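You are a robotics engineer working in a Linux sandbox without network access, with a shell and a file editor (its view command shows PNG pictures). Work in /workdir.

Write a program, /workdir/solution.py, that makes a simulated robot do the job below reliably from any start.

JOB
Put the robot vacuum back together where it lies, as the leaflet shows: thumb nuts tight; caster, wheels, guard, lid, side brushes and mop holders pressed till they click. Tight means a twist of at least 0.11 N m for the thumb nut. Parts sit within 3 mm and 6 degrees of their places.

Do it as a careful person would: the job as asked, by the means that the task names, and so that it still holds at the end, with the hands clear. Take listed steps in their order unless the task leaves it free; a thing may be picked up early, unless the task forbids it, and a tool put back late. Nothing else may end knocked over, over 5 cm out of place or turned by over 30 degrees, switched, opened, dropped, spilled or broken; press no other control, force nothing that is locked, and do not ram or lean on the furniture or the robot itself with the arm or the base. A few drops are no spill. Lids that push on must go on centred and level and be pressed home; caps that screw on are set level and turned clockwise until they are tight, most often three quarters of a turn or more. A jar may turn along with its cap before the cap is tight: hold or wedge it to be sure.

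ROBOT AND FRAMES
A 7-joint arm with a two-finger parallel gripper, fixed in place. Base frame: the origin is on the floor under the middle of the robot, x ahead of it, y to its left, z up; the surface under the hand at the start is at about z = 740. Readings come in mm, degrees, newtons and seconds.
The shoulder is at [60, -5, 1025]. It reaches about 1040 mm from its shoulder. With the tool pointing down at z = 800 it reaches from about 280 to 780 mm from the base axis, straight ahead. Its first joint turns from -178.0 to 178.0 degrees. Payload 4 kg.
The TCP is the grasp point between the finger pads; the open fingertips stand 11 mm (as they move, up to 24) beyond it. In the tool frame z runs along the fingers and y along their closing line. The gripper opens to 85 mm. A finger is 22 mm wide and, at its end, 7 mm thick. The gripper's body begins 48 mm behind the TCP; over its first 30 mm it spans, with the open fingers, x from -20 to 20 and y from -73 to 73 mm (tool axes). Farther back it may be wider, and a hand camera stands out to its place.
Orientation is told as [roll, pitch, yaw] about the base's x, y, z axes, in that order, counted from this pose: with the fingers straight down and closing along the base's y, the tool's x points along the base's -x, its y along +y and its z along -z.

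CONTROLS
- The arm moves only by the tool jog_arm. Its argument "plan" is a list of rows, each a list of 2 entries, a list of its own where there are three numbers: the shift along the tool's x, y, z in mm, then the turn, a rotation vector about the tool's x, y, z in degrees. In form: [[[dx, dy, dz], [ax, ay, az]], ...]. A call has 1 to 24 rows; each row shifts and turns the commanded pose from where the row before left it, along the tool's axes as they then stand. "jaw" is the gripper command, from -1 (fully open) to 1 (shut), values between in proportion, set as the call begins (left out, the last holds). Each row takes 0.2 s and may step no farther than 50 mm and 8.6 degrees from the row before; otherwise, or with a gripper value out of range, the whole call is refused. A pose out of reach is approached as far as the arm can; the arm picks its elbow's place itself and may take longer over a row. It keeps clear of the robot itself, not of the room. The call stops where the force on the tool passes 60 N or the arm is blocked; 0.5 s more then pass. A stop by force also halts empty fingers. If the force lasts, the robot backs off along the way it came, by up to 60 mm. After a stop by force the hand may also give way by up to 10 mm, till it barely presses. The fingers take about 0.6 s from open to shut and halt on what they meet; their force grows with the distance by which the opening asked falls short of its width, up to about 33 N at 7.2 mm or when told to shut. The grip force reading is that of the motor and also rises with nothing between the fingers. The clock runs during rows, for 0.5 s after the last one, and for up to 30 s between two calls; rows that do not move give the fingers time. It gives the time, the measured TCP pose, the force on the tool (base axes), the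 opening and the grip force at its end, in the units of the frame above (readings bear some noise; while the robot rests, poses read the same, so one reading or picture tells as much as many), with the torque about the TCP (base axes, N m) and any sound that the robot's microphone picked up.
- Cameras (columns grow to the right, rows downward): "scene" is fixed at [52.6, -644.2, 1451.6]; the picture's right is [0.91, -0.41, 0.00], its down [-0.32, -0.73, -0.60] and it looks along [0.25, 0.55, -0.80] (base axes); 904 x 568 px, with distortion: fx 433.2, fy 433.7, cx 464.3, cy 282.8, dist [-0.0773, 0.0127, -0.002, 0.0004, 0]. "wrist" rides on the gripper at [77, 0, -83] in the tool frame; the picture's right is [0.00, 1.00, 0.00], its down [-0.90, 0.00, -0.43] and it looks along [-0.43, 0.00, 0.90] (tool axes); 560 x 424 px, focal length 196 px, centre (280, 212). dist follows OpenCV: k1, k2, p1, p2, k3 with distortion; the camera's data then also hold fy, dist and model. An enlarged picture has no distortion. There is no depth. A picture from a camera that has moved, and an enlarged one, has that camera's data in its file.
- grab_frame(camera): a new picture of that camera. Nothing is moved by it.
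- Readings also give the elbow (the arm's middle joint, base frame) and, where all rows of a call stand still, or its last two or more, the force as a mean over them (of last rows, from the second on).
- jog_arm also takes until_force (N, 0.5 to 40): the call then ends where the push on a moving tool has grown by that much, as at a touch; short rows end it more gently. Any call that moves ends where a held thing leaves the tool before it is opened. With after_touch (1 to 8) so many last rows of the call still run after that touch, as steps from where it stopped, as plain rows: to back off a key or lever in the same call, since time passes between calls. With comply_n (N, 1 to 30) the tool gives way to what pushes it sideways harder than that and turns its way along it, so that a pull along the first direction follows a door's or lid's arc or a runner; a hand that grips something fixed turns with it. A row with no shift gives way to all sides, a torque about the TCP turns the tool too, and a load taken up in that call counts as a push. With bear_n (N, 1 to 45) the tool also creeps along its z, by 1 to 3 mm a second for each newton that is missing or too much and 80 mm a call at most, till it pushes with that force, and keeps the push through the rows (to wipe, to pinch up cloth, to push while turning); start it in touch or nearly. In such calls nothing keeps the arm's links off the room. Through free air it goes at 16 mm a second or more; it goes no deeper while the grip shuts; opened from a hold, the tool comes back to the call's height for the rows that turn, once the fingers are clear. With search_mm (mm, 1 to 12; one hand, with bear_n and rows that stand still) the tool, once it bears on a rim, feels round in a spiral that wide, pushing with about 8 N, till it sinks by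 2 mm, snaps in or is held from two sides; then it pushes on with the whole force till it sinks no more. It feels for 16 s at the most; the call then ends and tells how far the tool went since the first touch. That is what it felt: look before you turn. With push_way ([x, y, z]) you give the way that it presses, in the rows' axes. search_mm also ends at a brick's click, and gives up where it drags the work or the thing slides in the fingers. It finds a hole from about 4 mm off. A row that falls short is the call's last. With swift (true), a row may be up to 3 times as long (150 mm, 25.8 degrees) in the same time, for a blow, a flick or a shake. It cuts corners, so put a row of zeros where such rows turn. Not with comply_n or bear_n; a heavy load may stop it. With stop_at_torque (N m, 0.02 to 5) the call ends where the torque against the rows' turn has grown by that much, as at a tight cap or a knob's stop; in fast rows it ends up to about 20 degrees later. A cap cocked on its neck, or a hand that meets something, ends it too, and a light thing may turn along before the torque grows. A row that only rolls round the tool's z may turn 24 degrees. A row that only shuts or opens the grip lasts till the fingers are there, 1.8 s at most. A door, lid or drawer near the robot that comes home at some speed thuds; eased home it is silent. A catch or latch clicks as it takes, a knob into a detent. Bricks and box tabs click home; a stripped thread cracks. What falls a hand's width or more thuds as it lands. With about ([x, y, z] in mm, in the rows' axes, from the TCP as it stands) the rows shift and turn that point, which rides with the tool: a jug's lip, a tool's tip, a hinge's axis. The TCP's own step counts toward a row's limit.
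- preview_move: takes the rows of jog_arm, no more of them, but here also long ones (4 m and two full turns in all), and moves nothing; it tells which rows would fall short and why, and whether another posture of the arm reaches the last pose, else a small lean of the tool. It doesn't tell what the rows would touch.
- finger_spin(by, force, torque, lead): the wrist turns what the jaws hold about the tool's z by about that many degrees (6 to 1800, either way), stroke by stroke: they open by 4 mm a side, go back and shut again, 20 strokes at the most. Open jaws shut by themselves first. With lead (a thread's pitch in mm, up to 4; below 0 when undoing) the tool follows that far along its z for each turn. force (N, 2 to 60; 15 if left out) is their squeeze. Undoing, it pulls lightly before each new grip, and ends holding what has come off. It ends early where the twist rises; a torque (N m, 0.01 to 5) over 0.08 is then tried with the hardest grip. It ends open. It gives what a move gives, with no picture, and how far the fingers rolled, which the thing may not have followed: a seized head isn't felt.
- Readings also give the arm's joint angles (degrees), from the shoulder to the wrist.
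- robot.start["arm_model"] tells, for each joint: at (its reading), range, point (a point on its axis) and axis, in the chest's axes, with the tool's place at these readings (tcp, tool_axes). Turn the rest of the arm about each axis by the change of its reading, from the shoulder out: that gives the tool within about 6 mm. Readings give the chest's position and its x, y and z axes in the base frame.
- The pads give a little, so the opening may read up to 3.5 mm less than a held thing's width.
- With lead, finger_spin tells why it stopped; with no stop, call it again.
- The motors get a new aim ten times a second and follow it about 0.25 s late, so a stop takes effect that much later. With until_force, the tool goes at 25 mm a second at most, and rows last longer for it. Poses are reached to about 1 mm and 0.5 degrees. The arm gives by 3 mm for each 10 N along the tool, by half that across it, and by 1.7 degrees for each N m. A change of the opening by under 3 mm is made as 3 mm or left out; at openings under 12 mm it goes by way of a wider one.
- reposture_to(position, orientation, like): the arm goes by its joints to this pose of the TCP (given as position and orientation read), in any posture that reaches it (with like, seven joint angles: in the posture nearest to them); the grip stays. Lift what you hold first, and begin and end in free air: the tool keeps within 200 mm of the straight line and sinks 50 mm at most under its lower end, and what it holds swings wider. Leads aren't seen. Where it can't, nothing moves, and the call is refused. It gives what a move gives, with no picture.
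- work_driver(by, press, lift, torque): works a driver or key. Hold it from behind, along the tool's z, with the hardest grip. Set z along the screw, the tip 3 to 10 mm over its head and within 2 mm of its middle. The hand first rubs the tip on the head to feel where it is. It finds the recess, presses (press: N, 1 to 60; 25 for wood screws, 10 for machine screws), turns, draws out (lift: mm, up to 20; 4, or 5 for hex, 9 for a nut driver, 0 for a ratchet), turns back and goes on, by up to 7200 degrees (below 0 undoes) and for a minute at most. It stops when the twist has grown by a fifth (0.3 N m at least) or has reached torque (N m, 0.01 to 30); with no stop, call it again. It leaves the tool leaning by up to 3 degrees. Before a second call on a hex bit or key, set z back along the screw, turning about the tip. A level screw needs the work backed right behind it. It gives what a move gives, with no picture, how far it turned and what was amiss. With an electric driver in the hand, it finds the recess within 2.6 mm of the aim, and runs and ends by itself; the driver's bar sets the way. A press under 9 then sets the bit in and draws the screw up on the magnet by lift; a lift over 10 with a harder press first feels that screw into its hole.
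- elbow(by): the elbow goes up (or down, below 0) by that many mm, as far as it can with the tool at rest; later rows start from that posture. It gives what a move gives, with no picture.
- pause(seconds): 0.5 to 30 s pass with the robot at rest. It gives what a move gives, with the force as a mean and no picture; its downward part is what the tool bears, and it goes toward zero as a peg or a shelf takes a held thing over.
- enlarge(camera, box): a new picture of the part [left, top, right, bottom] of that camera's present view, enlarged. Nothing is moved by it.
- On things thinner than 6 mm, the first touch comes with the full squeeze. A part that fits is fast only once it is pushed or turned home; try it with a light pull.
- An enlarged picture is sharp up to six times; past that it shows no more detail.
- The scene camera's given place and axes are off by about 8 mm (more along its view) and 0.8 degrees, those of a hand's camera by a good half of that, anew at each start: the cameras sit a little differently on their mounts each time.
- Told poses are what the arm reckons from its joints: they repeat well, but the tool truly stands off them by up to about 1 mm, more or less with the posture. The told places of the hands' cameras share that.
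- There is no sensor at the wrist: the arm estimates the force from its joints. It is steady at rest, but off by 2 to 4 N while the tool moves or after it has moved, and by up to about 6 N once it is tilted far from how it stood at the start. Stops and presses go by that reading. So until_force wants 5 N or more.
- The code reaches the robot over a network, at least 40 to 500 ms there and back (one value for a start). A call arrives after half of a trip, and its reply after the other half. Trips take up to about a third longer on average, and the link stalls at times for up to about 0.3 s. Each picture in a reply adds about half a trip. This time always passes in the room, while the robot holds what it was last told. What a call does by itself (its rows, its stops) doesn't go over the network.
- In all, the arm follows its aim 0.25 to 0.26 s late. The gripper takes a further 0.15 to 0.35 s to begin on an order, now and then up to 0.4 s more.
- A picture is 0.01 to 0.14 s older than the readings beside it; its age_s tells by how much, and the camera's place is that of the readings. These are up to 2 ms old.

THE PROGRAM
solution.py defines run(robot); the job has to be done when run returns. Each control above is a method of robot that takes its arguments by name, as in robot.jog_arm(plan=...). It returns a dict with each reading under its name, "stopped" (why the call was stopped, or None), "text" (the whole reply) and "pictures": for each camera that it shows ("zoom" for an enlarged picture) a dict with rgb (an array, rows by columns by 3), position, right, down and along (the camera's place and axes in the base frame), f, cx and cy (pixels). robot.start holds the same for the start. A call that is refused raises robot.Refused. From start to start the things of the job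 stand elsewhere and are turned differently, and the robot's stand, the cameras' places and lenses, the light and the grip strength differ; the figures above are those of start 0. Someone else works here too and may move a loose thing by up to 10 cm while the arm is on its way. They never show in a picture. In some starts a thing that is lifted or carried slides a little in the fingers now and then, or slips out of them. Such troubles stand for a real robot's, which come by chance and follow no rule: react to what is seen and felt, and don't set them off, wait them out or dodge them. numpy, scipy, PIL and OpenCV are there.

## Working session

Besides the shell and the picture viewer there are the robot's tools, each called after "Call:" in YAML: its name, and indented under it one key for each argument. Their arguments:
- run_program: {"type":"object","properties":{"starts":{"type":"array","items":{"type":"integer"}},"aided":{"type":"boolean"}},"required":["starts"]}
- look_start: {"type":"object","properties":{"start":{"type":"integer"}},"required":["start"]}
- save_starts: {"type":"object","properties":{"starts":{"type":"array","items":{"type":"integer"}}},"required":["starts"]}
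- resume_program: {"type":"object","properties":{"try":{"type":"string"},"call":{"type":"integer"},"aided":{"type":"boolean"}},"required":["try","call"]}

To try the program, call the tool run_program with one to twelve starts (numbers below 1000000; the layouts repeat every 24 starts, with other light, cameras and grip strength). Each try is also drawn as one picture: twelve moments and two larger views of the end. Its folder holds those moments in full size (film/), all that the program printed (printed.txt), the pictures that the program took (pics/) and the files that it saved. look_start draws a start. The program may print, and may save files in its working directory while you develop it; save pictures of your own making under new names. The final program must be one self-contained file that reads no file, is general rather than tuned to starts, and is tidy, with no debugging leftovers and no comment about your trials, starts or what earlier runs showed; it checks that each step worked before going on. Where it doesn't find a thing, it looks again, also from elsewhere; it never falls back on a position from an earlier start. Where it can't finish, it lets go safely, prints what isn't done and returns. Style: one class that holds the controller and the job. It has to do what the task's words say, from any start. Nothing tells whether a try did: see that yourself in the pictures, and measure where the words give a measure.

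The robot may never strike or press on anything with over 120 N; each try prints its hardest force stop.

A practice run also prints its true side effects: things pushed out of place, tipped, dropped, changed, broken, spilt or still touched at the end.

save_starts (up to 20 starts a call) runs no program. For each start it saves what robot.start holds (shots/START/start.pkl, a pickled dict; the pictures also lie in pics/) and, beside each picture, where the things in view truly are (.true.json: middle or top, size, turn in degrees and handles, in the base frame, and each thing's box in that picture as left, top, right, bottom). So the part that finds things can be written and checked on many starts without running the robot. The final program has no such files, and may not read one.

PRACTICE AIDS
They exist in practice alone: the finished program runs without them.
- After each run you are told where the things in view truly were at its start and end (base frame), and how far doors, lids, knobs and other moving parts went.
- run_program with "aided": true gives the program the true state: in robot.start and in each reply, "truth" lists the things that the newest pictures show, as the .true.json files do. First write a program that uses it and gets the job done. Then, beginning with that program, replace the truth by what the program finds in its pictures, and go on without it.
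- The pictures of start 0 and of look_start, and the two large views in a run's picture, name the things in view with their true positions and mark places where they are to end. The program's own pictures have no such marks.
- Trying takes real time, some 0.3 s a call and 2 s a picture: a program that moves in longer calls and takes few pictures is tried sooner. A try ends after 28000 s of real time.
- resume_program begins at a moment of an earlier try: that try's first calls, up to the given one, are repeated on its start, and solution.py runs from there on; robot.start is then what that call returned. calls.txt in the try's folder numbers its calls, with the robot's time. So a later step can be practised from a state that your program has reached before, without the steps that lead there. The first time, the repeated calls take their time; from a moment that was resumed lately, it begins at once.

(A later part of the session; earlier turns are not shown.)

```bash
cd /workdir; cat dev/p3_sight.py dev/p4_plan.py | head -c 29000
```

```text
from p2_things import *  #DEV


# ---------------------------------------------------------------- colours in pictures

HUES = ((10, RED), (44, WOOD), (75, YELLOW), (160, GREEN), (194, TEAL), (212, SKY), (243, BLUE), (310, PURPLE),
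        (361, RED))
DECK_TINT = np.array([0.95, 1.0, 1.07])


def blurred(image):
    small = cv2.resize(np.float32(image), None, fx=1 / 8, fy=1 / 8, interpolation=cv2.INTER_AREA)
    return cv2.resize(cv2.GaussianBlur(small, (0, 0), 8), image.shape[1::-1])


def colours(smooth, balance):
    """Each pixel's colour class; balance holds the gains that make grey things grey.

    Greys count as light or dark by their brightness against that of the wood round them.
    """
    rgb = cv2.GaussianBlur(smooth, (0, 0), 0.6) * balance.astype(np.float32)
    hue, saturation, value = cv2.split(cv2.cvtColor(rgb, cv2.COLOR_RGB2HSV))
    limits, names = np.array(HUES).T
    classes = names[np.searchsorted(limits, hue)]
    green, blue = rgb[..., 1], rgb[..., 2]
    classes[(classes == WOOD) & (hue > 31) & (green - blue > 0.32 * (green + blue + 6))] = YELLOW
    grey = saturation * value < 0.24 * value + 4
    wood = (classes == WOOD) & ~grey
    usual = np.median(value[wood]) if wood.mean() > 0.03 else 70.0
    shade = (blurred(value * wood) + 0.03 * usual) / (blurred(wood) + 0.03)
    classes[grey] = np.where(value > np.minimum(1.35 * shade, 135), LIGHT, DARK)[grey]
    return classes.astype(np.uint8)


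def make_view(picture, lens, balance, bias):
    """A picture with its camera's pose: as told, less the offset bias, then corrected by the pose lens."""
    axes = np.c_[picture["right"], picture["down"], picture["along"]]
    told = pose(picture["position"] - bias, Rotation.from_matrix(axes).as_matrix())
    rgb = np.asarray(picture["rgb"])
    smooth = cv2.GaussianBlur(rgb.astype(np.float32), (0, 0), 0.8)
    return Record(rgb=rgb, smooth=smooth, classes=colours(smooth, balance), told=told, frame=told @ lens,
                  f=picture["f"], centre=np.array([picture["cx"], picture["cy"]]), hand=[])


def mounting(views, tools):
    """The camera's told pose on the tool, and the level offset between its told places and the tool's."""
    rows = np.vstack([np.c_[tool[:3, :3], EYE[:, :2]] for tool in tools])
    lines = np.concatenate([view.told[:3, 3] - tool[:3, 3] for view, tool in zip(views, tools)])
    numbers = np.linalg.lstsq(rows, lines, rcond=None)[0]
    turns = Rotation.from_matrix([tool[:3, :3].T @ view.told[:3, :3] for view, tool in zip(views, tools)])
    return pose(numbers[:3], turns.mean().as_matrix()), np.r_[numbers[3:], 0]


def sample(view, image, points, outside=UNSEEN):
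    """What an image of the view's size holds at these points of the room."""
    pixels = project(view, points)
    seen = in_picture(view, pixels)
    column, row = np.moveaxis(np.where(seen[..., None], pixels, 0).astype(int), -1, 0)
    return np.where(seen.reshape(seen.shape + (1,) * (image.ndim - 2)), image[row, column], outside)


def on_plane(view, pixels, height):
    rays = rays_through(view, np.reshape(pixels, (-1, 2)))
    return view.frame[:3, 3] + rays * ((height - view.frame[2, 3]) / np.minimum(rays[:, 2], -0.02))[:, None]


def sketch(view, point, cell, known=()):
    """A coarse copy of the view with cells of about that many mm at point; known things are blanked as MIXED.

    Its mask cut holds what the hand hides and the picture's border.
    """
    eye = view.frame[:3, 3]
    scale = view.f / ((point - eye) @ view.frame[:3, 2])
    stride = max(1, int(round(cell * scale)))
    classes = view.classes[stride // 2::stride, stride // 2::stride].copy()
    coarse = Record(classes=classes, rgb=classes, frame=view.frame, f=view.f / stride, cell=stride / scale,
                    centre=(view.centre - stride // 2 - 0.5) / stride + 0.5)
    coarse.pixels = np.indices(classes.shape)[::-1].reshape(2, -1).T + 0.5
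    coarse.rays = rays_through(coarse, coarse.pixels)
    coarse.cut = blank_out(coarse, view.hand) | ~in_picture(coarse, coarse.pixels, 1).reshape(classes.shape)
    blank_out(coarse, known)
    return coarse


def blank_out(coarse, things):
    hidden = (cast(things, coarse.frame[:3, 3], coarse.rays, 3.0)[1] >= 0).reshape(coarse.classes.shape)
    coarse.classes[hidden] = MIXED
    return hidden


def overlap(coarse, model, frame, search):
    """Slides a thing's picture by up to search mm to where it explains most of a sketch.

    Returns its pose there, the area that it explains, and that area as a share of its own.
    """
    middle = apply(frame, model.middle)
    outline_pixels = project(coarse, apply(frame, model.hull))
    rim, reach = int(7 / coarse.cell) + 2, int(search / coarse.cell) + 1
    size = np.array(coarse.classes.shape[::-1])
    low = np.clip(outline_pixels.min(0), -size, size).astype(int) - rim
    columns, rows = np.clip(outline_pixels.max(0), 0, 2 * size).astype(int) + rim - low
    pixels = np.indices((rows, columns))[::-1].reshape(2, -1).T + low + 0.5
    drawn = cast([(model, frame)], coarse.frame[:3, 3], rays_through(coarse, pixels))[1].reshape(rows, columns)
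    areas = {colour: np.count_nonzero(drawn == colour) for colour in set(np.unique(drawn)) - {-1, MIXED}}
    if not areas:
        return frame, 0.0, 0.0
    weights = {colour: min(np.sqrt(max(areas.values()) / area), 3) for colour, area in areas.items()}
    seen = cv2.warpAffine(coarse.classes, np.c_[np.eye(2), reach - low], (int(columns + 2 * reach), int(rows + 2 * reach)),
                          flags=cv2.INTER_NEAREST, borderValue=UNSEEN)
    inner, outer = (cv2.dilate(np.uint8(drawn >= 0), np.ones((2 * k + 1, 2 * k + 1), np.uint8)) for k in (1, rim))
    bare, blank = seen == WOOD, seen == MIXED
    layers = [(-0.5 * ~(bare | blank), outer - inner)]
    for colour, weight in weights.items():
        worths = (0, -0.4, 1) if colour == STEEL else (0, -1, -0.4)
        layers.append((np.select([seen == colour, blank, bare], [1, *worths[:2]], worths[2]), weight * (drawn == colour)))
    gain = sum(cv2.matchTemplate(np.float32(worth), np.float32(mask), cv2.TM_CCORR) for worth, mask in layers)
    row, column = np.unravel_index(cv2.GaussianBlur(gain, (0, 0), 0.7).argmax(), gain.shape)
    moved = on_plane(coarse, project(coarse, middle) + (column - reach, row - reach), middle[2])[0]
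    shown = max(1 - blank[row:row + rows, column:column + columns][drawn >= 0].mean(), 0.6)
    share = float(gain[row, column] / sum(weights[colour] * area for colour, area in areas.items()) / shown)
    return shifted(frame, moved - middle), share * shown * sum(areas.values()) * coarse.cell ** 2, share


def best_overlap(coarse, model, frames, search, step):
    """The best of these poses after sliding, refined in its turn about the vertical within step degrees."""
    best = max((overlap(coarse, model, frame, search) for frame in frames), key=lambda result: result[2])
    for part in (0.5, 0.25) if best[2] > 0.1 else ():
        turns = [nudged(best[0], np.r_[0, 0, 0, 0, 0, side * part * step]) for side in ((0, 1, -1) if step else (0,))]
        best = max((overlap(coarse, model, frame, search * part) for frame in turns), key=lambda result: result[2])
    return best


def resting(model, rotation, point):
    """The pose in which the model lies on the level of point with its middle over it."""
    return pose(point - np.r_[(rotation @ model.middle)[:2], (model.hull @ rotation[2]).min()], rotation)


def fit_vacuum(view, frames, search, others=()):
    """The vacuum's pose as one view shows it, begun from each of these guesses, and how well the edges bear it out."""
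    coarse = sketch(view, frames[0][:3, 3], 2)
    fits = [fit([view], VACUUM, best_overlap(coarse, VACUUM, [frame], search, 3)[0], (8, 8, 8, 0.7, 0.7, 2), others,
                (5, 4, 3, 2, 1.2, 0.7, 0.5)) for frame in frames]
    return max(fits, key=lambda result: result[1])


def calibrate(views, frame, deck):
    """The lens correction and the vacuum's pose that best explain the views, given the felt height of its deck."""
    seen = []
    for view in views:
        shown, support = fit_vacuum(view, [shifted(frame, rise * UP) for rise in (0, 10, -10)], 25)
        if support > 0.6:
            match = match_edges(view, *visible_edges(view, VACUUM, shown, view.hand)[:2], 0.6)
            seen.append((view, match, apply(inverse(shown), match.points)))
    if len(seen) < 4:
        raise RuntimeError("the vacuum's edges are not clear in the pictures")

    def misses(numbers):
        for (view, _, _), slip in zip(seen, numbers[10:].reshape(-1, 6)):
            view.frame = nudged(view.told @ nudged(np.eye(4), numbers[:6]), slip)
        return np.concatenate([edge_misses(view, match, apply(flat(*numbers[6:10]), local))
                               for view, match, local in seen])

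    numbers = first = np.r_[np.zeros(6), frame[:2, 3], deck or frame[2, 3], heading(frame[:3, 0]), np.zeros(6 * len(seen))]
    doubt = np.r_[6, 6, 10, 0.6, 0.6, 0.6, 20, 20, 0.1 if deck else 20, 5, np.tile([0.3] * 3 + [0.04] * 3, len(seen))]
    weight = np.concatenate([match.weight for _, match, _ in seen])
    for reach in (50, 10, 2, 0.8):
        miss = misses(numbers)
        slope = np.array([misses(numbers + step) - miss for step in 0.01 * np.eye(len(numbers))]).T / 0.01
        numbers = numbers + robust_step(miss, slope, weight, reach, np.diag(doubt ** -2.0), numbers - first)
    for view in views:
        view.frame = view.told
    return nudged(np.eye(4), numbers[:6]), flat(*numbers[6:10])


DEBUG = lambda *a: None  #DEV
def ways_to_lie(sort):
    """The usual rotations of a kind of part on the table, in groups that may look alike, and the step within each."""
    for roll in sort.rolls:
        step = 10 if sort.model.radius > 60 else 15
        if roll % 180:
            for quarter in range(0, 360, 90):
                yield [turn(UP, quarter + yaw) @ turn(EYE[0], roll) for yaw in range(0, 90, step)], step
        else:
            yield [turn(UP, yaw) @ turn(EYE[0], roll) for yaw in range(0, sort.period or 1, step)], sort.period and step


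def fit_lying(view, sort, frame, others):
    """The exact pose of a part that rests on a level surface, and how well the edges bear it out."""
    spin = 5.0 if sort.period or frame[2, 2] < 0.5 else 0.01
    return fit([view], sort.model, frame, (4, 4, 0.2, 0.05, 0.05, spin), others, (4.0, 2.5, 1.5, 0.8, 0.5))


def fit_held(view, held):
    """The pose of a part in the fingers, where it may have slid or pivoted, and how well the edges bear it out.

    A small part shows too little perspective to tell a pivot or a sideways shift from a slide downward.
    """
    frame, axes = view.tool @ held.local, view.tool[:3, :3]
    twist = 1.0 if held.kind.period or abs(frame[2, 2]) < 0.5 else 0.3
    firm, loose, pivots = (1.2, 0.8, 0.4, 0.4, 0.7, twist), (1.5, 0.8, 2, 0.8, 4, twist), (0, 7, -7, 18, -18)
    if held.model.radius < 16:
        firm, loose, pivots = (0.3, 0.8, 1.5, 0.3, 0.3, twist), (0.3, 0.8, 2, 0.3, 0.3, twist), (0,)
    best = fit([view], held.model, frame, firm, (), (2.5, 1.5, 0.8, 0.5), axes)
    bar = best[1] + 0.08
    pad = apply(view.tool, (0, 0, 15))
    for slide, pivot in product((0, 3, 6, 10), pivots) if bar < 1 else ():
        guess = pose(pad - slide * UP, turn(axes[:, 1], pivot)) @ pose(-pad) @ frame
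        trial = fit([view], held.model, guess, loose, (), (3.0, 1.8, 1.0, 0.5), axes)
        merit = trial[1] - 0.002 * abs(pivot)
        if merit > bar:
            best, bar = trial, merit
    return best


def hidden(view, model, frame, others):
    """Whether the hand or other things hide much of a part."""
    eye = view.frame[:3, 3]
    lines = apply(frame, 0.7 * model.hull + 0.3 * model.middle) - eye
    return np.mean(cast([*others, *view.hand], eye, unit(lines), 3.0)[0] < np.linalg.norm(lines, axis=1)) > 0.25


def patches(coarse, colour, uncut=True):
    """The middles of the patches of one colour that are big enough for a part, the biggest first."""
    square = np.ones((3, 3), np.uint8)
    filled = np.uint8(coarse.classes == colour)
    if colour in (DARK, LIGHT):
        filled = cv2.morphologyEx(np.uint8(~np.isin(coarse.classes, (WOOD, MIXED))), cv2.MORPH_OPEN, square)
    regions = cv2.connectedComponents(filled)[1]
    whole = ~np.isin(regions, [0, *np.unique(regions[cv2.dilate(np.uint8(coarse.cut & uncut), square) > 0])])
    mask = np.uint8(whole & (coarse.classes == colour))
    mask = cv2.morphologyEx(mask, cv2.MORPH_OPEN if colour == DARK else cv2.MORPH_CLOSE, square)
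    _, _, stats, middles = cv2.connectedComponentsWithStats(mask)
    areas = stats[1:, cv2.CC_STAT_AREA] * coarse.cell ** 2
    return [middles[k + 1] + 0.5 for k in np.argsort(-areas) if (80 if colour == YELLOW else 200) < areas[k] < 25000]


def recognise(view, coarse, colour, point, others):
    """The part of that main colour which lies at point, or None."""
    best = None
    for sort in (sort for sort in KINDS if sort.colour == colour):
        for rotations, step in ways_to_lie(sort):
            frames = [resting(sort.model, rotation, point) for rotation in rotations]
            frame, area, share = best_overlap(coarse, sort.model, frames, 0.5 * sort.model.radius + 8, step)
            if share > 0.35:
                frame, support = fit_lying(view, sort, frame, others)
                DEBUG(sort, frame, area, share, support)  #DEV
                merit = np.sqrt(area) * share * (support + 0.1) * (1 if frame[2, 2] > 0.5 else 0.85)
                if support > 0.35 and share + support > 1.15 and (best is None or merit > best.merit):
                    best = Record(kind=sort, frame=frame, merit=merit, trust=share + support)
    return best


def unchanged(view, earlier, height):
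    """The mask of what a view shows just as an earlier one did, which was taken from much the same place."""
    pixels = np.indices(view.classes.shape)[::-1].reshape(2, -1).T + 0.5
    grid = project(earlier, on_plane(view, pixels, height)).reshape(*view.classes.shape, 2) - 0.5
    before = cv2.remap(earlier.smooth, np.float32(grid), None, cv2.INTER_LINEAR, borderMode=cv2.BORDER_REPLICATE)
    ratio = np.log((view.smooth + 20) / (before + 20))
    differs = np.abs(cv2.blur(ratio - np.median(ratio, (0, 1)), (3, 3))).max(2) > 0.1
    return cv2.morphologyEx(np.uint8(differs), cv2.MORPH_OPEN, np.ones((5, 5), np.uint8)) == 0


def meeting(views, pixels):
    """The point nearest to the rays through one pixel of each view."""
    rays = [rays_through(view, np.reshape(pixel, (1, 2))) for view, pixel in zip(views, pixels)]
    across = [EYE - ray.T @ ray for ray in rays]
    return np.linalg.solve(sum(across), sum(matrix @ view.frame[:3, 3] for matrix, view in zip(across, views)))


def rough_poses(sketches, sort, point):
    """The poses, in any rotation, in which a part near point best explains sketches from several sides."""
    model = sort.model

    def slid(rotation, middle, search):
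        results = [overlap(coarse, model, pose(middle - rotation @ model.middle, rotation), search) for coarse in sketches]
        pixels = [project(coarse, apply(result[0], model.middle)) for coarse, result in zip(sketches, results)]
        return Record(rotation=rotation, middle=meeting(sketches, pixels), area=sum(result[1] for result in results),
                      share=np.mean([result[2] for result in results]))

    rotations = [turn(UP, yaw) @ turn(EYE[1], tilt) @ turn(UP, spin) for tilt in np.arange(9) * 22.5
                 for yaw in np.linspace(0, 360, max(1, round(16 * np.sin(np.radians(tilt)))), endpoint=False)
                 for spin in np.arange(0, sort.period or 1, 15 if tilt % 180 == 0 else 30)]
    trials = sorted((slid(rotation, point, 0.5 * model.radius + 12) for rotation in rotations), key=lambda trial: -trial.area)
    firsts = {tuple(np.round(1.3 * trial.rotation[:, 2])): trial for trial in trials[::-1] if trial.share > 0.1}
    for best in trials[:8] + [trial for trial in firsts.values() if trial.area < trials[7].area]:
        for step in (12, 12, 6, 6, 3):
            turns = [EYE, *[turn(axis, side * step) for axis in EYE for side in BOTH]]
            best = max((slid(change @ best.rotation, best.middle, 8) for change in turns), key=lambda trial: trial.area)
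        yield pose(best.middle - best.rotation @ model.middle, best.rotation), best.share


def recognise_anyhow(views, sketches, sort, point, others, table):
    """The part of that kind which lies near point in whatever pose, or None.

    Of poses that the pictures bear out alike, the one that explains more edges is taken.
    """
    model = sort.model

    def judged(frame):
        frame, support = fit(views, model, frame, (5, 5, 5, 8, 8, 8), others, (6, 4, 3, 2, 1.2, 0.8, 0.5))
        points = apply(frame, model.hull)
        sunk = max(table - points[:, 2].min(), -clearance(others, points).min(), 2) - 2
        share = np.mean([overlap(coarse, model, frame, 0)[2] for coarse in sketches])
        edges = sum(len(visible_edges(view, model, frame, others)[0]) for view in views)
        trust = support + 0.5 * share - 0.03 * sunk
        DEBUG(sort, frame, sunk, share, support, edges, trust + 0.6 * np.log(1 + support * edges))  #DEV
        return Record(kind=sort, frame=frame, trust=trust, merit=trust + 0.6 * np.log(1 + support * edges))

    found = [judged(frame) for frame, share in rough_poses(sketches, sort, point) if share > 0.2]
    if found:
        frame = max(found, key=lambda part: part.merit).frame
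        found += [judged(frame @ pose(model.centre, rotation) @ pose(-model.centre))
                  for rotation in Rotation.create_group("O").as_matrix()]
    best = max((part for part in found if part.trust > 0.75), key=lambda part: part.merit, default=None)
    if best and sort.two_sided and best.frame[2, 2] < 0:
        best.frame = best.frame @ pose(2 * model.middle, FLIP)
    return best


def table_outline(views, vacuum):
    """The corners of the wooden top on which the vacuum lies, as far as 900 mm from it."""
    centre, steps = vacuum[:3, 3] - DECK_HEIGHT * UP, 5.0 * np.arange(-180, 181)
    grid = np.stack([*np.meshgrid(steps, steps), np.zeros((361, 361))], -1)
    radius = np.linalg.norm(grid, axis=-1)
    sketches = [sketch(view, on_plane(view, view.centre, centre[2])[0], 4, [(VACUUM, vacuum)]) for view in views]

    def wood(frame):
        votes, points = [], apply(frame, grid)
        for view, coarse in zip(views, sketches):
            seen, shade = sample(coarse, coarse.classes, points), sample(view, view.smooth[..., 1], points)
            brown = seen == WOOD
            usual = np.median(shade[brown & (radius < 480)]) if (brown & (radius < 480)).any() else 0
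            other = np.isin(seen, (DARK, LIGHT)) | brown & (shade > 1.6 * usual)
            votes.append(np.select([other, brown & (shade > 0.6 * usual)], [-1, 1]))
        mask = cv2.morphologyEx(np.uint8(np.sum(votes, 0) > 0), cv2.MORPH_OPEN, np.ones((5, 5), np.uint8))
        return cv2.morphologyEx(mask | (radius < 165), cv2.MORPH_CLOSE, np.ones((25, 25), np.uint8))

    frame = flat(*centre, cv2.minAreaRect(cv2.findNonZero(wood(pose(centre)) * (radius < 560)))[2])
    mask = wood(frame)
    (left, right), (low, high) = (steps[count > 0.4 * count.max()][[0, -1]] for count in (mask.sum(0), mask.sum(1)))
    return apply(frame, [(left, low, 0), (right, low, 0), (right, high, 0), (left, high, 0)])[:, :2]


def inside(corners, points):
    """How far inside a convex outline the points lie, in plan."""
    sides = unit(np.roll(corners, -1, 0) - corners)
    offsets = np.asarray(points)[..., None, :2] - corners
    return (sides[:, 0] * offsets[..., 1] - sides[:, 1] * offsets[..., 0]).min(-1)
from p3_sight import *  #DEV


# ---------------------------------------------------------------- grasps

PAD_INSET = 6.0
SLACK = 12.0


def grasps_of(sort):
    """The tool poses, in a part's frame, that take it by one of its grips.

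    tilt is the fingers' lean about their closing line. skew is a twist that the part loses as they close.
    """
    found = []
    for hold in sort.grips:
        for yaw in range(0, 360, 15) if hold.yaw is None else (hold.yaw, hold.yaw + 180):
            for tilt in range(-135, 136, 15):
                axes = pointing(yaw - 90, tilt)
                sine, cosine = np.sin(np.radians(tilt)), np.cos(np.radians(tilt))
                corner = -np.sign(sine) * min(5.0, 10 * abs(sine), 10 * abs(cosine))
                drop = PAD_INSET * cosine + (11 - abs(corner)) * abs(sine)
                point = np.r_[hold.point[:2], max(hold.point[2], hold.floor + drop)]
                local = hold.frame @ pose(point - axes @ (corner, 0, fingertip(hold.width) - PAD_INSET), axes)
                ways = releases(sort.model, local[:3, :3])
                found += [Record(local=local, width=hold.width, tilt=tilt, skew=skew, ways=ways,
                                 opening=min(OPEN, hold.width + SLACK + 1.1 * abs(skew)),
                                 seats=hold.seats and skew == 0 and abs(tilt) <= (0 if sort.fastening == THREAD else 15),
                                 cost=0.02 * hold.width + abs(skew) + 3 * (not hold.seats))
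                          for skew in ((0,) if hold.yaw is None or hold.width > 62 else (0, 12, -12, 24, -24))]
    return found


def faces_of(solid):
    """The pairs of faces that the pads can pinch: a frame with y across them, and the half sizes in that frame."""
    if solid.round:
        radius, _, half = solid.half
        faces = [(turn(UP, yaw), (2, radius, half)) for yaw in range(0, 180, 15)]
        faces.append((ALONG_Y, (0.8 * radius, half, 0.8 * radius)))
    else:
        faces = [(np.roll(EYE, k, 1), np.roll(solid.half, k)) for k in range(3)]
    return [(solid.frame @ pose(rotation=axes), half) for axes, half in faces if 5 < half[1] < 39 and min(half) > 1.4]


def spare_grasps(sort):
    """Tool poses, in a part's frame, that pinch it anywhere and from any side."""
    found = []
    faces = [face for solid in sort.model.solids for face in faces_of(solid)]
    for (frame, half), angle, side in product(faces, range(0, 360, 15), (0, 180)):
        axes, width = turn(EYE[1], angle) @ turn(UP, side), 2 * half[1]
        frame = frame @ pose(rotation=axes)
        face = np.array(list(product(spread(2 * half[0]), [0], spread(2 * half[2])))) * half @ axes
        centre, ways = apply(inverse(frame), sort.model.centre), releases(sort.model, frame[:3, :3])
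        offsets = (face[:, 0].max() + 7) * np.array((0, 0.3, -0.3, 0.8, -0.8) if face[:, 0].max() > 25 else (0, 0.8, -0.8))
        for offset, depth in product(offsets, (3, 7, 12, 20)):
            covered = face[np.abs(face[:, 0] - offset) < 9.5]
            tip = covered[:, 2].min() + depth
            lever = norm((covered[covered[:, 2] < tip].mean(0) - centre) * (1, 0, 1))
            found.append(Record(local=frame @ flat(offset, 0, tip - fingertip(width)), width=width, skew=0, ways=ways,
                                tilt=angle, #DEV
                                opening=min(OPEN, width + SLACK), seats=False,
                                cost=4 + 0.02 * width + 0.3 * (lever + min(abs(offset), 8)) + 40 / depth))
    return found


def comes_to_rest(model, hang):
    """The rotation that a part takes when it is let go on a level surface: upright or unchanged. Else None."""
    points = (model.hull - model.centre) @ hang.T

    def heights(axis, degrees):
        angles = np.radians(degrees)
        return -(np.outer(np.sin(angles), np.cross(axis, points)[:, 2]) + np.outer(np.cos(angles), points[:, 2])).min(1)

    axis, tilt = unit(np.cross(hang[:, 2], UP)), np.degrees(np.arccos(np.clip(hang[2, 2], -1, 1)))
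    if tilt < 1 or tilt < 65 and (np.diff(heights(axis, np.linspace(-8, tilt, 30))) < 0).all():
        return turn(axis, tilt) @ hang
    rocked = np.array([heights(turn(UP, yaw)[0], (0, 6)) for yaw in range(0, 360, 45)])
    return hang if (rocked[:, 1] > rocked[:, 0] - 0.2).all() else None


def releases(model, axes):
    """The ways to set a part down that the tool holds at these axes: how it hangs, how it comes to rest, the effort."""
    ways = []
    for lean, roll in [*product(range(-75, 76, 15), [0]), *product([0], (-45, -30, -15, 15, 30, 45))]:
        hang = pointing(0, lean) @ turn(EYE[0], roll) @ axes.T
        rest = comes_to_rest(model, hang)
        if rest is not None:
            fall = norm(rotvec(rest @ hang.T))
            ways.append(Record(hang=hang, rest=rest, fall=fall, effort=0.3 * abs(lean) + 0.5 * abs(roll) + 0.4 * fall))
    return ways


def taking(grasp, frame):
    """The tool pose at which a grasp closes on a part."""
    tool = frame @ grasp.local
    pad = apply(tool, (0, 0, fingertip(grasp.width) - PAD_INSET))
    return flat(*pad, grasp.skew) @ pose(-pad) @ tool


def backed(tool, distance):
    return shifted(tool, -distance * tool[:3, 2])


def lean_of(tool):
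    return np.degrees(np.arccos(np.clip(-tool[2, 2], -1, 1)))


def faces_down(tool):
    """Whether the fingers point more or less down, with their closing line more level than upright."""
    return tool[2, 2] < -0.24 and abs(tool[2, 1]) < 0.72


def overhead(tool):
    """The pose from which the hand comes in to work at a tool pose."""
    return shifted(backed(tool, 45), 30 * UP)


def strain(arm, tool):
    """How awkward it is to work at a tool pose; infinite where it or the poses over it are out of reach."""
    joints = posture(arm, tool)
    if joints is None or any(posture(arm, above, 1) is None for above in (shifted(tool, 45 * UP), overhead(tool))):
        return np.inf
    return 0.3 * lean_of(tool) + 0.02 * abs(joints[6]) + 0.03 * abs(joints[4]) + 6 * max(-tool[2, 0], 0) + 9 * abs(tool[2, 1])


def alike(tool, other):
    """Whether two tool poses put the fingers in much the same places."""
    return norm(tool[:3, 3] - other[:3, 3]) < 15 and abs(tool[:3, 1] @ other[:3, 1]) > 0.97


def hand_gap(things, floor, tools, opening):
    """The least distance between the hand, at any of these poses, and the things or the level floor."""
    balls = hand_balls(opening)
    points, radii = np.vstack([apply(tool, balls[:, :3]) for tool in tools]), np.tile(balls[:, 3], len(tools))
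    near_tips = radii < 10
    return min((clearance(things, points) - radii).min(), (points[:, 2] - radii - floor + 6 * near_tips).min())


def lowest_tip(tool, grasp):
    """How far down the fingertips get while they close."""
    tips = [(x, side * (opening / 2 + 7), fingertip(opening))
            for opening in (grasp.width, grasp.opening) for x in (-11, 11) for side in BOTH]
    return apply(tool, tips)[:, 2].min()


def as_held(sort, grasp, opening):
    """A part's model in the fingers: a soft block is as narrow as their opening."""
    if not sort.soft:
        return sort.model
    block = sort.model.solids[0]
    size = np.where(np.abs(grasp.local[:3, 1]) > 0.9, opening, 2 * block.half)
    return shape([box(size, block.half[2] - size[2] / 2, block.colour, bevel=block.bevel)])


def seat_poses(sort, vacuum, place):
    """All poses in which a part sits at this place of the vacuum."""
    step = sort.period or 15
    return [vacuum @ flat(*place, sort.level, sort.yaw + yaw) for yaw in range(0, 360, step)]
```

```bash
cd /workdir; cat dev/p3_sight.py dev/p4_plan.py | tail -c +29001
```

```text
(no output)
```

```bash
cd /workdir; sed -n 1,430p dev/p5_job.py
```

```text
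from p4_plan import *  #DEV
from tracer import trace  #DEV


# ---------------------------------------------------------------- the job

SQUEEZE = 9.0
TWIST = 0.21
PITCH = 1.0


class Assembler:
    """Drives the arm, keeps track of what lies where, and does the leaflet's steps one by one."""

    def __init__(self, robot):
        self.robot, self.state = robot, robot.start
        self.arm = arm_sizes(robot.start)
        self.aim = self.tool
        self.lens, self.balance, self.bias = np.eye(4), 1 / DECK_TINT, np.zeros(3)
        self.camera = make_view(robot.start["pictures"]["wrist"], self.lens, self.balance, self.bias)
        self.mount = inverse(self.tool) @ self.camera.told
        self.table = 740.0
        self.vacuum = self.outline = self.held = self.astray = None
        self.fixtures, self.loose, self.seated, self.mishaps, self.deck_views = [], [], [], [], []
        self.clicked = self.pressed = False
        self.grasps = {}

    # ------------------------------------------------------------ state

    @property
    def tool(self):
        told = Rotation.from_euler("xyz", self.state["orientation"], degrees=True).as_matrix()
        return pose(self.state["position"], told @ np.diag([-1.0, 1.0, -1.0]))

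    @property
    def opening(self):
        return float(np.clip(self.state["grip_width"], 0, OPEN))

    @property
    def halted(self):
        """Whether the last call was stopped or fell short."""
        return bool(self.state["stopped"]) or any(key.startswith("out of reach") for key in self.state)

    def fitted(self):
        return [(part.kind.model, self.vacuum @ part.seat) for part in self.seated]

    def forget(self, part):
        self.loose = [other for other in self.loose if other is not part]

    def things(self, but=None):
        """All that is known to stand in the room, as (shape, pose)."""
        if self.vacuum is None:
            return []
        return [(VACUUM, self.vacuum), *self.fixtures, *self.fitted(),
                *[(part.kind.model, part.frame) for part in self.loose if part is not but]]

    # ------------------------------------------------------------ moving

    def take_in(self, reply):
        """Notes a reply's readings and sounds, and whether the held part is still in the fingers."""
        self.state = reply
        trace("reply", self)  #DEV
        self.clicked |= any(word in str(reply.get("heard")) for word in ("snap", "click"))
        if self.halted:
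            self.aim = self.tool
        if self.held and (self.opening < self.held.width - 5 or reply["finger_force"] < 0.25 * self.held.force):
            self.held, self.astray = None, self.tool[:3, 3]
            raise RuntimeError("it slipped out of the fingers")

    def send(self, poses, opening=None, **options):
        """Runs through the tool poses; returns whether nothing stopped the arm."""
        if opening is not None:
            options["jaw"] = float(np.clip(1 - 2 * opening / OPEN, -1, 1))
        poses = [step for start, goal in zip([self.aim, *poses], poses) for step in straight(start, goal)]
        for first in range(0, len(poses), 24):
            rows = []
            for goal in poses[first:first + 24]:
                step, self.aim = inverse(self.aim) @ goal, goal
                rows.append([step[:3, 3].round(4).tolist(), rotvec(step[:3, :3]).round(4).tolist()])
            self.take_in(self.robot.jog_arm(plan=rows, **options))
            if self.halted:
                return False
        return True

    def glide(self, poses, opening=None):
        """Runs through poses in free air, and brings the reckoned aim closer to the measured pose."""
        if not self.send(poses, opening):
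            raise RuntimeError("the arm was stopped on its way")
        error = difference(self.tool, self.aim)
        self.aim = nudged(self.aim, error * (0.6 if norm(error) < 2.5 else 1.0))

    def settle(self, goal, opening=None):
        """Goes to a near pose in free air, and once more if it ends far from it."""
        self.glide([goal, goal], opening)
        if norm(difference(goal, self.tool)) > 0.9:
            self.glide([goal, goal])

    def touch(self, goal, force, stride=1.5):
        """Creeps toward the goal; returns whether something was met on the way, and then leaves off pressing."""
        if self.send(straight(self.aim, goal, stride), until_force=force):
            if norm(difference(self.tool, self.aim)[:3]) < 3:
                return False
            self.send([self.tool] * 2)
        return True

    def set_fingers(self, opening):
        self.send([self.aim] * 4, opening)

    def gap_along(self, tools):
        """The least distance of the hand and what it holds from anything known."""
        things = self.things()
        gap = hand_gap(things, self.table, tools, self.opening)
        if self.held:
            points = np.vstack([apply(tool @ self.held.local, self.held.model.hull) for tool in tools])
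            gap = min(gap, clearance(things, points).min(), points[:, 2].min() - self.table)
        return gap

    def raised(self, tool, height, radius):
        """The pose lifted to that height over the table and drawn in to that radius, or as the reach demands."""
        numbers = around_shoulder(self.arm, tool)
        numbers[1] = min(numbers[1], radius)
        numbers[2] = max(numbers[2], self.table + height - self.arm.shoulder[2])
        for inward in (0, 15, -15, 30, -30, 60, -60, 100, -100, -150):
            trial = from_shoulder(self.arm, numbers - inward * np.eye(6)[1])
            if posture(self.arm, trial, 12) is not None:
                return trial
        return from_shoulder(self.arm, numbers)

    def travel(self, goal, opening=None):
        """Goes to a pose in free air, on the lowest way round the shoulder that clears everything."""
        best = None
        for height, radius in ((130, 1e3), (170, 1e3), (170, 600), (230, 1e3), (230, 500), (340, 500)):
            first, last = self.raised(self.aim, height, radius), self.raised(goal, height, radius)
            middle = swing(self.arm, first, last)
            merit = min(self.gap_along([first, *middle]), 18) - 9 * any(posture(self.arm, tool) is None for tool in middle)
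            if best is None or merit > best[0]:
                best = merit, [first, *middle]
            if merit >= 18:
                break
        path = best[1]
        while path:
            piece, path = (path, []) if len(path) < 16 else (path[:12], path[12:])
            self.glide(piece, opening)
            if abs(self.state["joint angles"][2]) > 22 and posture(self.arm, self.aim) is not None:
                self.unwind(self.aim)
        self.glide([goal, goal])

    def unwind(self, goal):
        """Goes to a pose in free air by the joints, into the posture with the elbow up."""
        angles = Rotation.from_matrix(goal[:3, :3] @ np.diag([-1.0, 1.0, -1.0])).as_euler("xyz", degrees=True)
        reply = self.robot.reposture_to(position=goal[:3, 3].tolist(), orientation=angles.tolist(),
                                        like=posture(self.arm, goal).tolist())
        self.aim = goal
        self.take_in(reply)

    # ------------------------------------------------------------ looking

    def picture(self, point=None, size=None):
        """A wrist picture that shows about size mm round point, or all that the camera sees."""
        half = np.array(self.camera.rgb.shape[1::-1]) / 2
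        centre, zoom = half, 1.0
        if point is not None:
            local = apply(inverse(self.tool @ self.mount @ self.lens), point)
            zoom = np.clip(2 * half[1] * local[2] / (self.camera.f * size), 1, 6)
            centre = np.clip(half + self.camera.f * local[:2] / local[2], half / zoom, 2 * half - half / zoom)
        edges = np.r_[centre - half / zoom, centre + half / zoom].round().astype(int).tolist()
        zoomed = self.robot.enlarge(camera="wrist", box=edges)["pictures"]["zoom"]
        view = make_view(zoomed, self.lens, self.balance, self.bias)
        view.tool = view.told @ inverse(self.mount)
        view.hand = [(hand_shape(self.opening), view.tool)]
        return view

    def viewpoint(self, point, distance, twist=0.0, side=0.0):
        """A free pose in which the camera sees point from about that far, and from side degrees to the right of it.

        It looks as steeply as the reach allows.
        """
        bearing = heading(point - self.arm.shoulder)
        radial, tangent, _ = turn(UP, bearing).T
        choices = product(range(-40, 65, 5), (0, 60, 120, 240, 400), (1, 0.5, 0) if side else (1,))
        for slant, farther, share in sorted(choices, key=lambda choice: abs(choice[0]) + choice[1] / 4 - 50 * choice[2]):
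            lean = turn(radial, side * share) @ turn(tangent, -slant)
            axes = lean @ pointing(bearing + twist, 10.5)
            tool = pose(point + (distance + farther) * lean[:, 2] - axes @ self.mount[:3, 3], axes)
            if (posture(self.arm, tool, 14) is not None and tool[2, 3] > self.table + 120
                    and around_shoulder(self.arm, tool)[1] > 260 and abs(wrap(heading(tool[:3, 3]) - bearing)) < 90
                    and hand_gap(self.things(), self.table, [tool], OPEN) > 25):
                return tool
        raise RuntimeError("there is no place to look from")

    def look_at(self, point, distance, size, twist=0.0, side=0.0):
        self.travel(self.viewpoint(point, distance, twist, side), OPEN)
        return self.picture(point, size)

    def lookout(self, bearing, lean):
        """A pose high over everything that stands on the table."""
        return from_shoulder(self.arm, np.r_[bearing, 450 + 5 * lean, 100 + lean, 0, -lean, 0])

    def find_vacuum(self):
        for bearing in (0, -45, 45, -90, 90):
            self.unwind(self.lookout(bearing, 5))
            view = self.picture()
            seeds = [self.arm.shoulder + turn(UP, bearing) @ (430, side, 0) for side in (-300, 0, 300)]
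            frames = [flat(*seed[:2], self.table + DECK_HEIGHT, yaw) for seed in seeds for yaw in range(0, 360, 15)]
            frame, _, share = best_overlap(sketch(view, frames[24][:3, 3], 5), VACUUM, frames, 180, 15)
            if share > 0.3:
                view = self.look_at(frame[:3, 3], 380, 400)
                frame, support = fit_vacuum(view, [nudged(frame, (0, 0, rise, 0, 0, yaw))
                                                   for rise in (0, 14, -14) for yaw in (0, 6, -6)], 80)
                trace("note", "vacuum", share, support)  #DEV
                if support > 0.6:
                    return flat(*frame[:3, 3], heading(frame[:3, 0])), view
        raise RuntimeError("the vacuum is not to be seen")

    def calibrate(self):
        """Finds the vacuum, and learns from it the camera's tint and its true place on the hand."""
        frame, view = self.find_vacuum()
        plain = [(x, y, 0) for x in (-55, 55) for y in (-100, -75, 75, 100)]
        tint = np.median(sample(view, view.smooth, apply(frame, plain)), axis=0)
        self.balance = tint.mean() / tint * DECK_TINT
        views, tools = [view], [self.tool]
        for twist in (60, 120, 90, 0, -60, -120, -90):
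            views.append(self.look_at(frame[:3, 3], 260 if twist % 60 == 0 else 320, 340, twist))
            tools.append(self.tool)
        self.mount, self.bias = mounting(views, tools)
        trace("note", "mount", self.mount[:3, 3], self.bias)  #DEV
        for view in views:
            view.frame = view.told = shifted(view.told, -self.bias)
        self.lens, self.vacuum = calibrate(views, frame, None)
        self.table = self.vacuum[2, 3] - DECK_HEIGHT
        trace("note", "lens", difference(self.lens, np.eye(4)), self.vacuum[:3, 3])  #DEV
        spot = apply(self.vacuum, (-60, 62, 0))
        tool = pose(spot + fingertip(0) * UP, pointing(heading(spot - self.arm.shoulder)))
        self.travel(shifted(tool, 16 * UP), 0)
        if not self.touch(shifted(tool, -16 * UP), 8):
            raise RuntimeError("the deck is not where it is seen")
        self.lens, self.vacuum = calibrate(views, frame, self.tool[2, 3] - fingertip(0))
        self.table = self.vacuum[2, 3] - DECK_HEIGHT
        trace("note", "lens", difference(self.lens, np.eye(4)), self.vacuum[:3, 3])  #DEV

    def map_room(self):
        """Finds the table's edges, the leaflet and the wall behind it."""
        bearing = heading(self.vacuum[:3, 3] - self.arm.shoulder)
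        views = []
        for side, lean in ((-55, 0), (-45, 32), (0, 32), (0, 0), (45, 32), (55, 0)):
            self.travel(self.lookout(bearing + side, lean), OPEN)
            views.append(self.picture())
        self.outline = table_outline(views, self.vacuum)
        frames = [flat(*self.vacuum[:2, 3], self.table, bearing + side) @ flat(260, 0, 0, yaw - side)
                  for side in (-40, 0, 40) for yaw in range(-48, 49, 12)]
        coarse = sketch(views[2], frames[13][:3, 3], 9, self.things())
        frame = best_overlap(coarse, LEAFLET, frames, 170, 12)[0]
        frame, _, share = best_overlap(coarse, LEAFLET, [frame], 80, 12)
        frame, support = fit(views[1:5], LEAFLET, frame, (20, 20, 0.1, 0.01, 0.01, 5), self.things(), (25, 15, 8, 4, 2))
        trace("note", "leaflet", frame[:3, 3], heading(frame[:3, 0]), share, support, self.outline.ravel())  #DEV
        if share > 0.3:
            self.fixtures.append((LEAFLET, frame))
        sides = [(start + end) / 2 for start, end in zip(self.outline, np.roll(self.outline, 1, 0))]
        outward = unit(np.array(sides) - self.outline.mean(0))
        back = (outward @ frame[:2, 0]).argmax()
        self.fixtures.append((WALL, flat(*sides[back], self.table, heading(outward[back]))))

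    def table_sketch(self, view, cell=2.0):
        """A sketch of what lies on the table and is not known yet."""
        centre = on_plane(view, np.array(view.rgb.shape[1::-1]) / 2, self.table)[0]
        coarse = sketch(view, centre, cell, self.things())
        within = inside(self.outline, on_plane(coarse, coarse.pixels, self.table))
        coarse.classes.flat[within < np.where(np.isin(coarse.classes.ravel(), (DARK, LIGHT)), 4, -40)] = MIXED
        return coarse

    def notice(self, view):
        """Brings the list of loose parts up to date with a picture of the table."""
        for part in list(self.loose):
            model = part.kind.model
            if in_picture(view, project(view, apply(part.frame, model.hull))).mean() > 0.9:
                others = self.things(part)
                frame, area, share = overlap(sketch(view, part.frame[:3, 3], 2, others), model, part.frame, 8)
                frame, support = fit_lying(view, part.kind, frame, others)
                if share + support > 1.25:
                    part.frame, part.trust = frame, share + support
                elif share + support < 1.0 and not hidden(view, model, part.frame, others):
                    trace("note", "forget", part.kind.name, share, support)  #DEV
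                    self.forget(part)
        coarse = self.table_sketch(view)
        for colour in (SKY, BLUE, GREEN, RED, PURPLE, TEAL, DARK, YELLOW, LIGHT):
            for middle in patches(coarse, colour):
                point = on_plane(coarse, middle, self.table + 10)[0]
                if clearance(self.things(), point[None])[0] > 5:
                    part = recognise(view, coarse, colour, point - 10 * UP, self.things())
                    if part:
                        self.loose.append(part)
                        blank_out(coarse, [(part.kind.model, part.frame)])
        trace("view", self, view)  #DEV

    def tiles(self):
        """Points of the table from whose pictures all of it is seen."""
        corner, sides = self.outline[0], sorted(self.outline[[1, 3]] - self.outline[0], key=norm)
        columns, rows = [int(np.ceil(norm(side) / 280)) for side in sides]
        points = [corner + sides[0] * (column + 0.5) / columns + sides[1] * (row + 0.5) / rows
                  for row in range(rows) for column in range(columns)[::-1 if row % 2 else 1]]
        return [np.r_[point, self.table] for point in points if norm(point - self.arm.shoulder[:2]) < 1120]

    def survey(self, twist=0.0, wanted=None):
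        """Looks over the table piece by piece, until a part of the wanted kind is seen."""
        for point in self.tiles():
            self.notice(self.look_at(point, 420, 470, twist))
            if any(part.kind is wanted for part in self.loose):
                return

    def watch_deck(self):
        """Looks at the vacuum from two sides; the pictures will show what falls on it. Finds it anew if it has moved."""
        self.deck_views = []
        for side in (-16, 16):
            view = self.look_at(self.vacuum[:3, 3], 320, 460, 0, side)
            self.deck_views.append(view)
        support = fit([view], VACUUM, self.vacuum, (1.5, 1.5, 0.5, 0.02, 0.02, 0.5), self.fitted())[1]
        trace("note", "deck", support)  #DEV
        if support < 0.5:
            frame, better = fit_vacuum(view, [self.vacuum @ flat(0, 0, 0, yaw) for yaw in range(-30, 31, 5)], 130)
            if better > support:
                self.vacuum = flat(*frame[:2, 3], self.vacuum[2, 3], heading(frame[:3, 0]))

    def close_views(self, sort, point):
        size = 2 * sort.model.radius + 90
        return [self.look_at(point, 240, size, twist, side) for twist, side in ((0, -26), (0, 0), (0, 26))]

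    def identify(self, views, sketches, sort, point):
        """Notes and returns the part of this kind that the views show near point, unless it is known already."""
        things = self.things()
        trace("anyhow", self, views, sketches, sort, point)  #DEV
        part = recognise_anyhow(views, sketches, sort, point, things, self.table)
        if not part or any(model is sort.model and norm(apply(frame, model.middle) - apply(part.frame, model.middle)) < 8
                           for model, frame in things):
            return None
        self.loose.append(part)
        trace("note", "found", sort.name, part.frame[:3, 3], part.frame[2, :3], part.trust)  #DEV
        trace("view", self, views[1])  #DEV
        return part

    def search_deck(self, sort):
        """The part of this kind that has come to lie on or against the vacuum since watch_deck, or None."""
        cell, sketches, middles = max(sort.model.radius / 20, 1.4), [], []
        for earlier in self.deck_views:
            self.travel(earlier.tool, OPEN)
            view = self.picture(self.vacuum[:3, 3], 460)
            view.classes[unchanged(view, earlier, self.vacuum[2, 3])] = WOOD
            trace("classes", self, view)  #DEV
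            coarse = sketch(view, self.vacuum[:3, 3], cell, [(part.kind.model, part.frame) for part in self.loose])
            sketches.append(coarse)
            middles.append(patches(coarse, sort.colour, False)[:3])
        for pixels in product(*middles):
            point = meeting(sketches, pixels)
            miss = max(norm(project(coarse, point) - pixel) * coarse.cell for coarse, pixel in zip(sketches, pixels))
            x, y, z = apply(inverse(self.vacuum), point)
            trace("note", "on deck?", x, y, z, miss)  #DEV
            if miss < 0.3 * sort.model.radius + 4 and np.hypot(x, y) < 190 and -70 < z < 70:
                part = self.identify(self.close_views(sort, point), sketches, sort, point)
                if part:
                    return part
        return None

    def search_table(self, sort, centres):
        """A part of this kind that lies on the table near one of these points in whatever pose, or None."""
        tried = []
        for centre in centres:
            coarse = self.table_sketch(self.look_at(np.r_[centre[:2], self.table], 400, 450))
            for pixel in patches(coarse, sort.colour):
                point = on_plane(coarse, pixel, self.table + 15)[0]
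                if all(norm(point - other) > 25 for other in tried):
                    tried.append(point)
                    trace("note", "on table?", point)  #DEV
                    views = self.close_views(sort, point)
                    sketches = [self.table_sketch(view, max(sort.model.radius / 20, 1.0)) for view in views[::2]]
                    part = self.identify(views, sketches, sort, point)
                    if part:
                        return part
        return None

    def search(self, sort, site):
        """Looks for a part that may lie anywhere and anyhow, and was last known near site."""
        self.loose = [part for part in self.loose
                      if part.kind is not sort or norm((part.frame[:3, 3] - site)[:2]) > 40]
        tiles = sorted(self.tiles(), key=lambda point: norm(point - site))
        return self.search_deck(sort) or self.search_table(sort, [site, *tiles])

    # ------------------------------------------------------------ planning

    def fits(self, tool, grasp, things, margin):
        """Whether the hand has room to open and close at a tool pose, and on its way there."""
        return (lowest_tip(tool, grasp) > self.table + 0.3
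                and hand_gap(things, self.table, [tool, backed(tool, 22), backed(tool, 50)], grasp.opening) > margin
                and hand_gap(things, self.table, [tool], grasp.width) > min(margin, 1) - 3)

    def can_take(self, part, frame, grasp, rules):
        tool = taking(grasp, frame)
        return (not any(alike(tool, other) for other in rules.shunned)
                and self.fits(tool, grasp, self.things(part), rules.margin)
                and self.fits(frame @ grasp.local, grasp, [(part.kind.model, frame)], 0.3))

    def free_spots(self, part):
        """Bare places on the table within easy reach, the roomiest first."""
        steps = np.arange(-700.0, 701, 20)
        points = np.array([(x, y, self.table + 8) for x in steps for y in steps]) + self.arm.shoulder * (1, 1, 0)
        radius = np.linalg.norm(points[:, :2] - self.arm.shoulder[:2], axis=1)
        chosen = (radius > 330) & (radius < 640) & (inside(self.outline, points) > 110)
        chosen &= np.linalg.norm(points[:, :2] - self.vacuum[:2, 3], axis=1) < 560
        points, radius = points[chosen], radius[chosen]
        room = clearance(self.things(part), points, 120.0)
        merit = room - 0.08 * np.abs(radius - 490) - 0.02 * np.linalg.norm(points - part.frame[:3, 3], axis=1)
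        spots, taken = [], [tool[:2, 3] for tool in self.mishaps]
        for index in np.argsort(-merit):
            if room[index] > 30 and all(norm(points[index, :2] - other) > 70 for other in taken):
                spots.append(points[index] - 8 * UP)
                taken.append(points[index, :2])
            if len(spots) == 4:
                break
        return spots

    def picks(self, frame, grasps):
        """The grasps within reach of a part that lies at frame, each with its cost."""
        picks = [(grasp.cost + strain(self.arm, taking(grasp, frame)), grasp) for grasp in grasps
                 if faces_down(frame @ grasp.local) and lowest_tip(frame @ grasp.local, grasp) > self.table + 0.3]
        return [pick for pick in picks if pick[0] < np.inf]

    def last_move(self, part, frame, place, rules):
        """The best grasp of a part that lies at frame by which it goes straight into its seat, or None."""
        sort, things = part.kind, self.things(part)
        picks = sorted(self.picks(frame, [grasp for grasp in rules.grasps if grasp.seats]), key=lambda pick: pick[0])
        picks = islice((pick for pick in picks if self.can_take(part, frame, pick[1], rules)), 10)
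        options = [(cost + strain(self.arm, goal @ grasp.local), grasp, goal)
```

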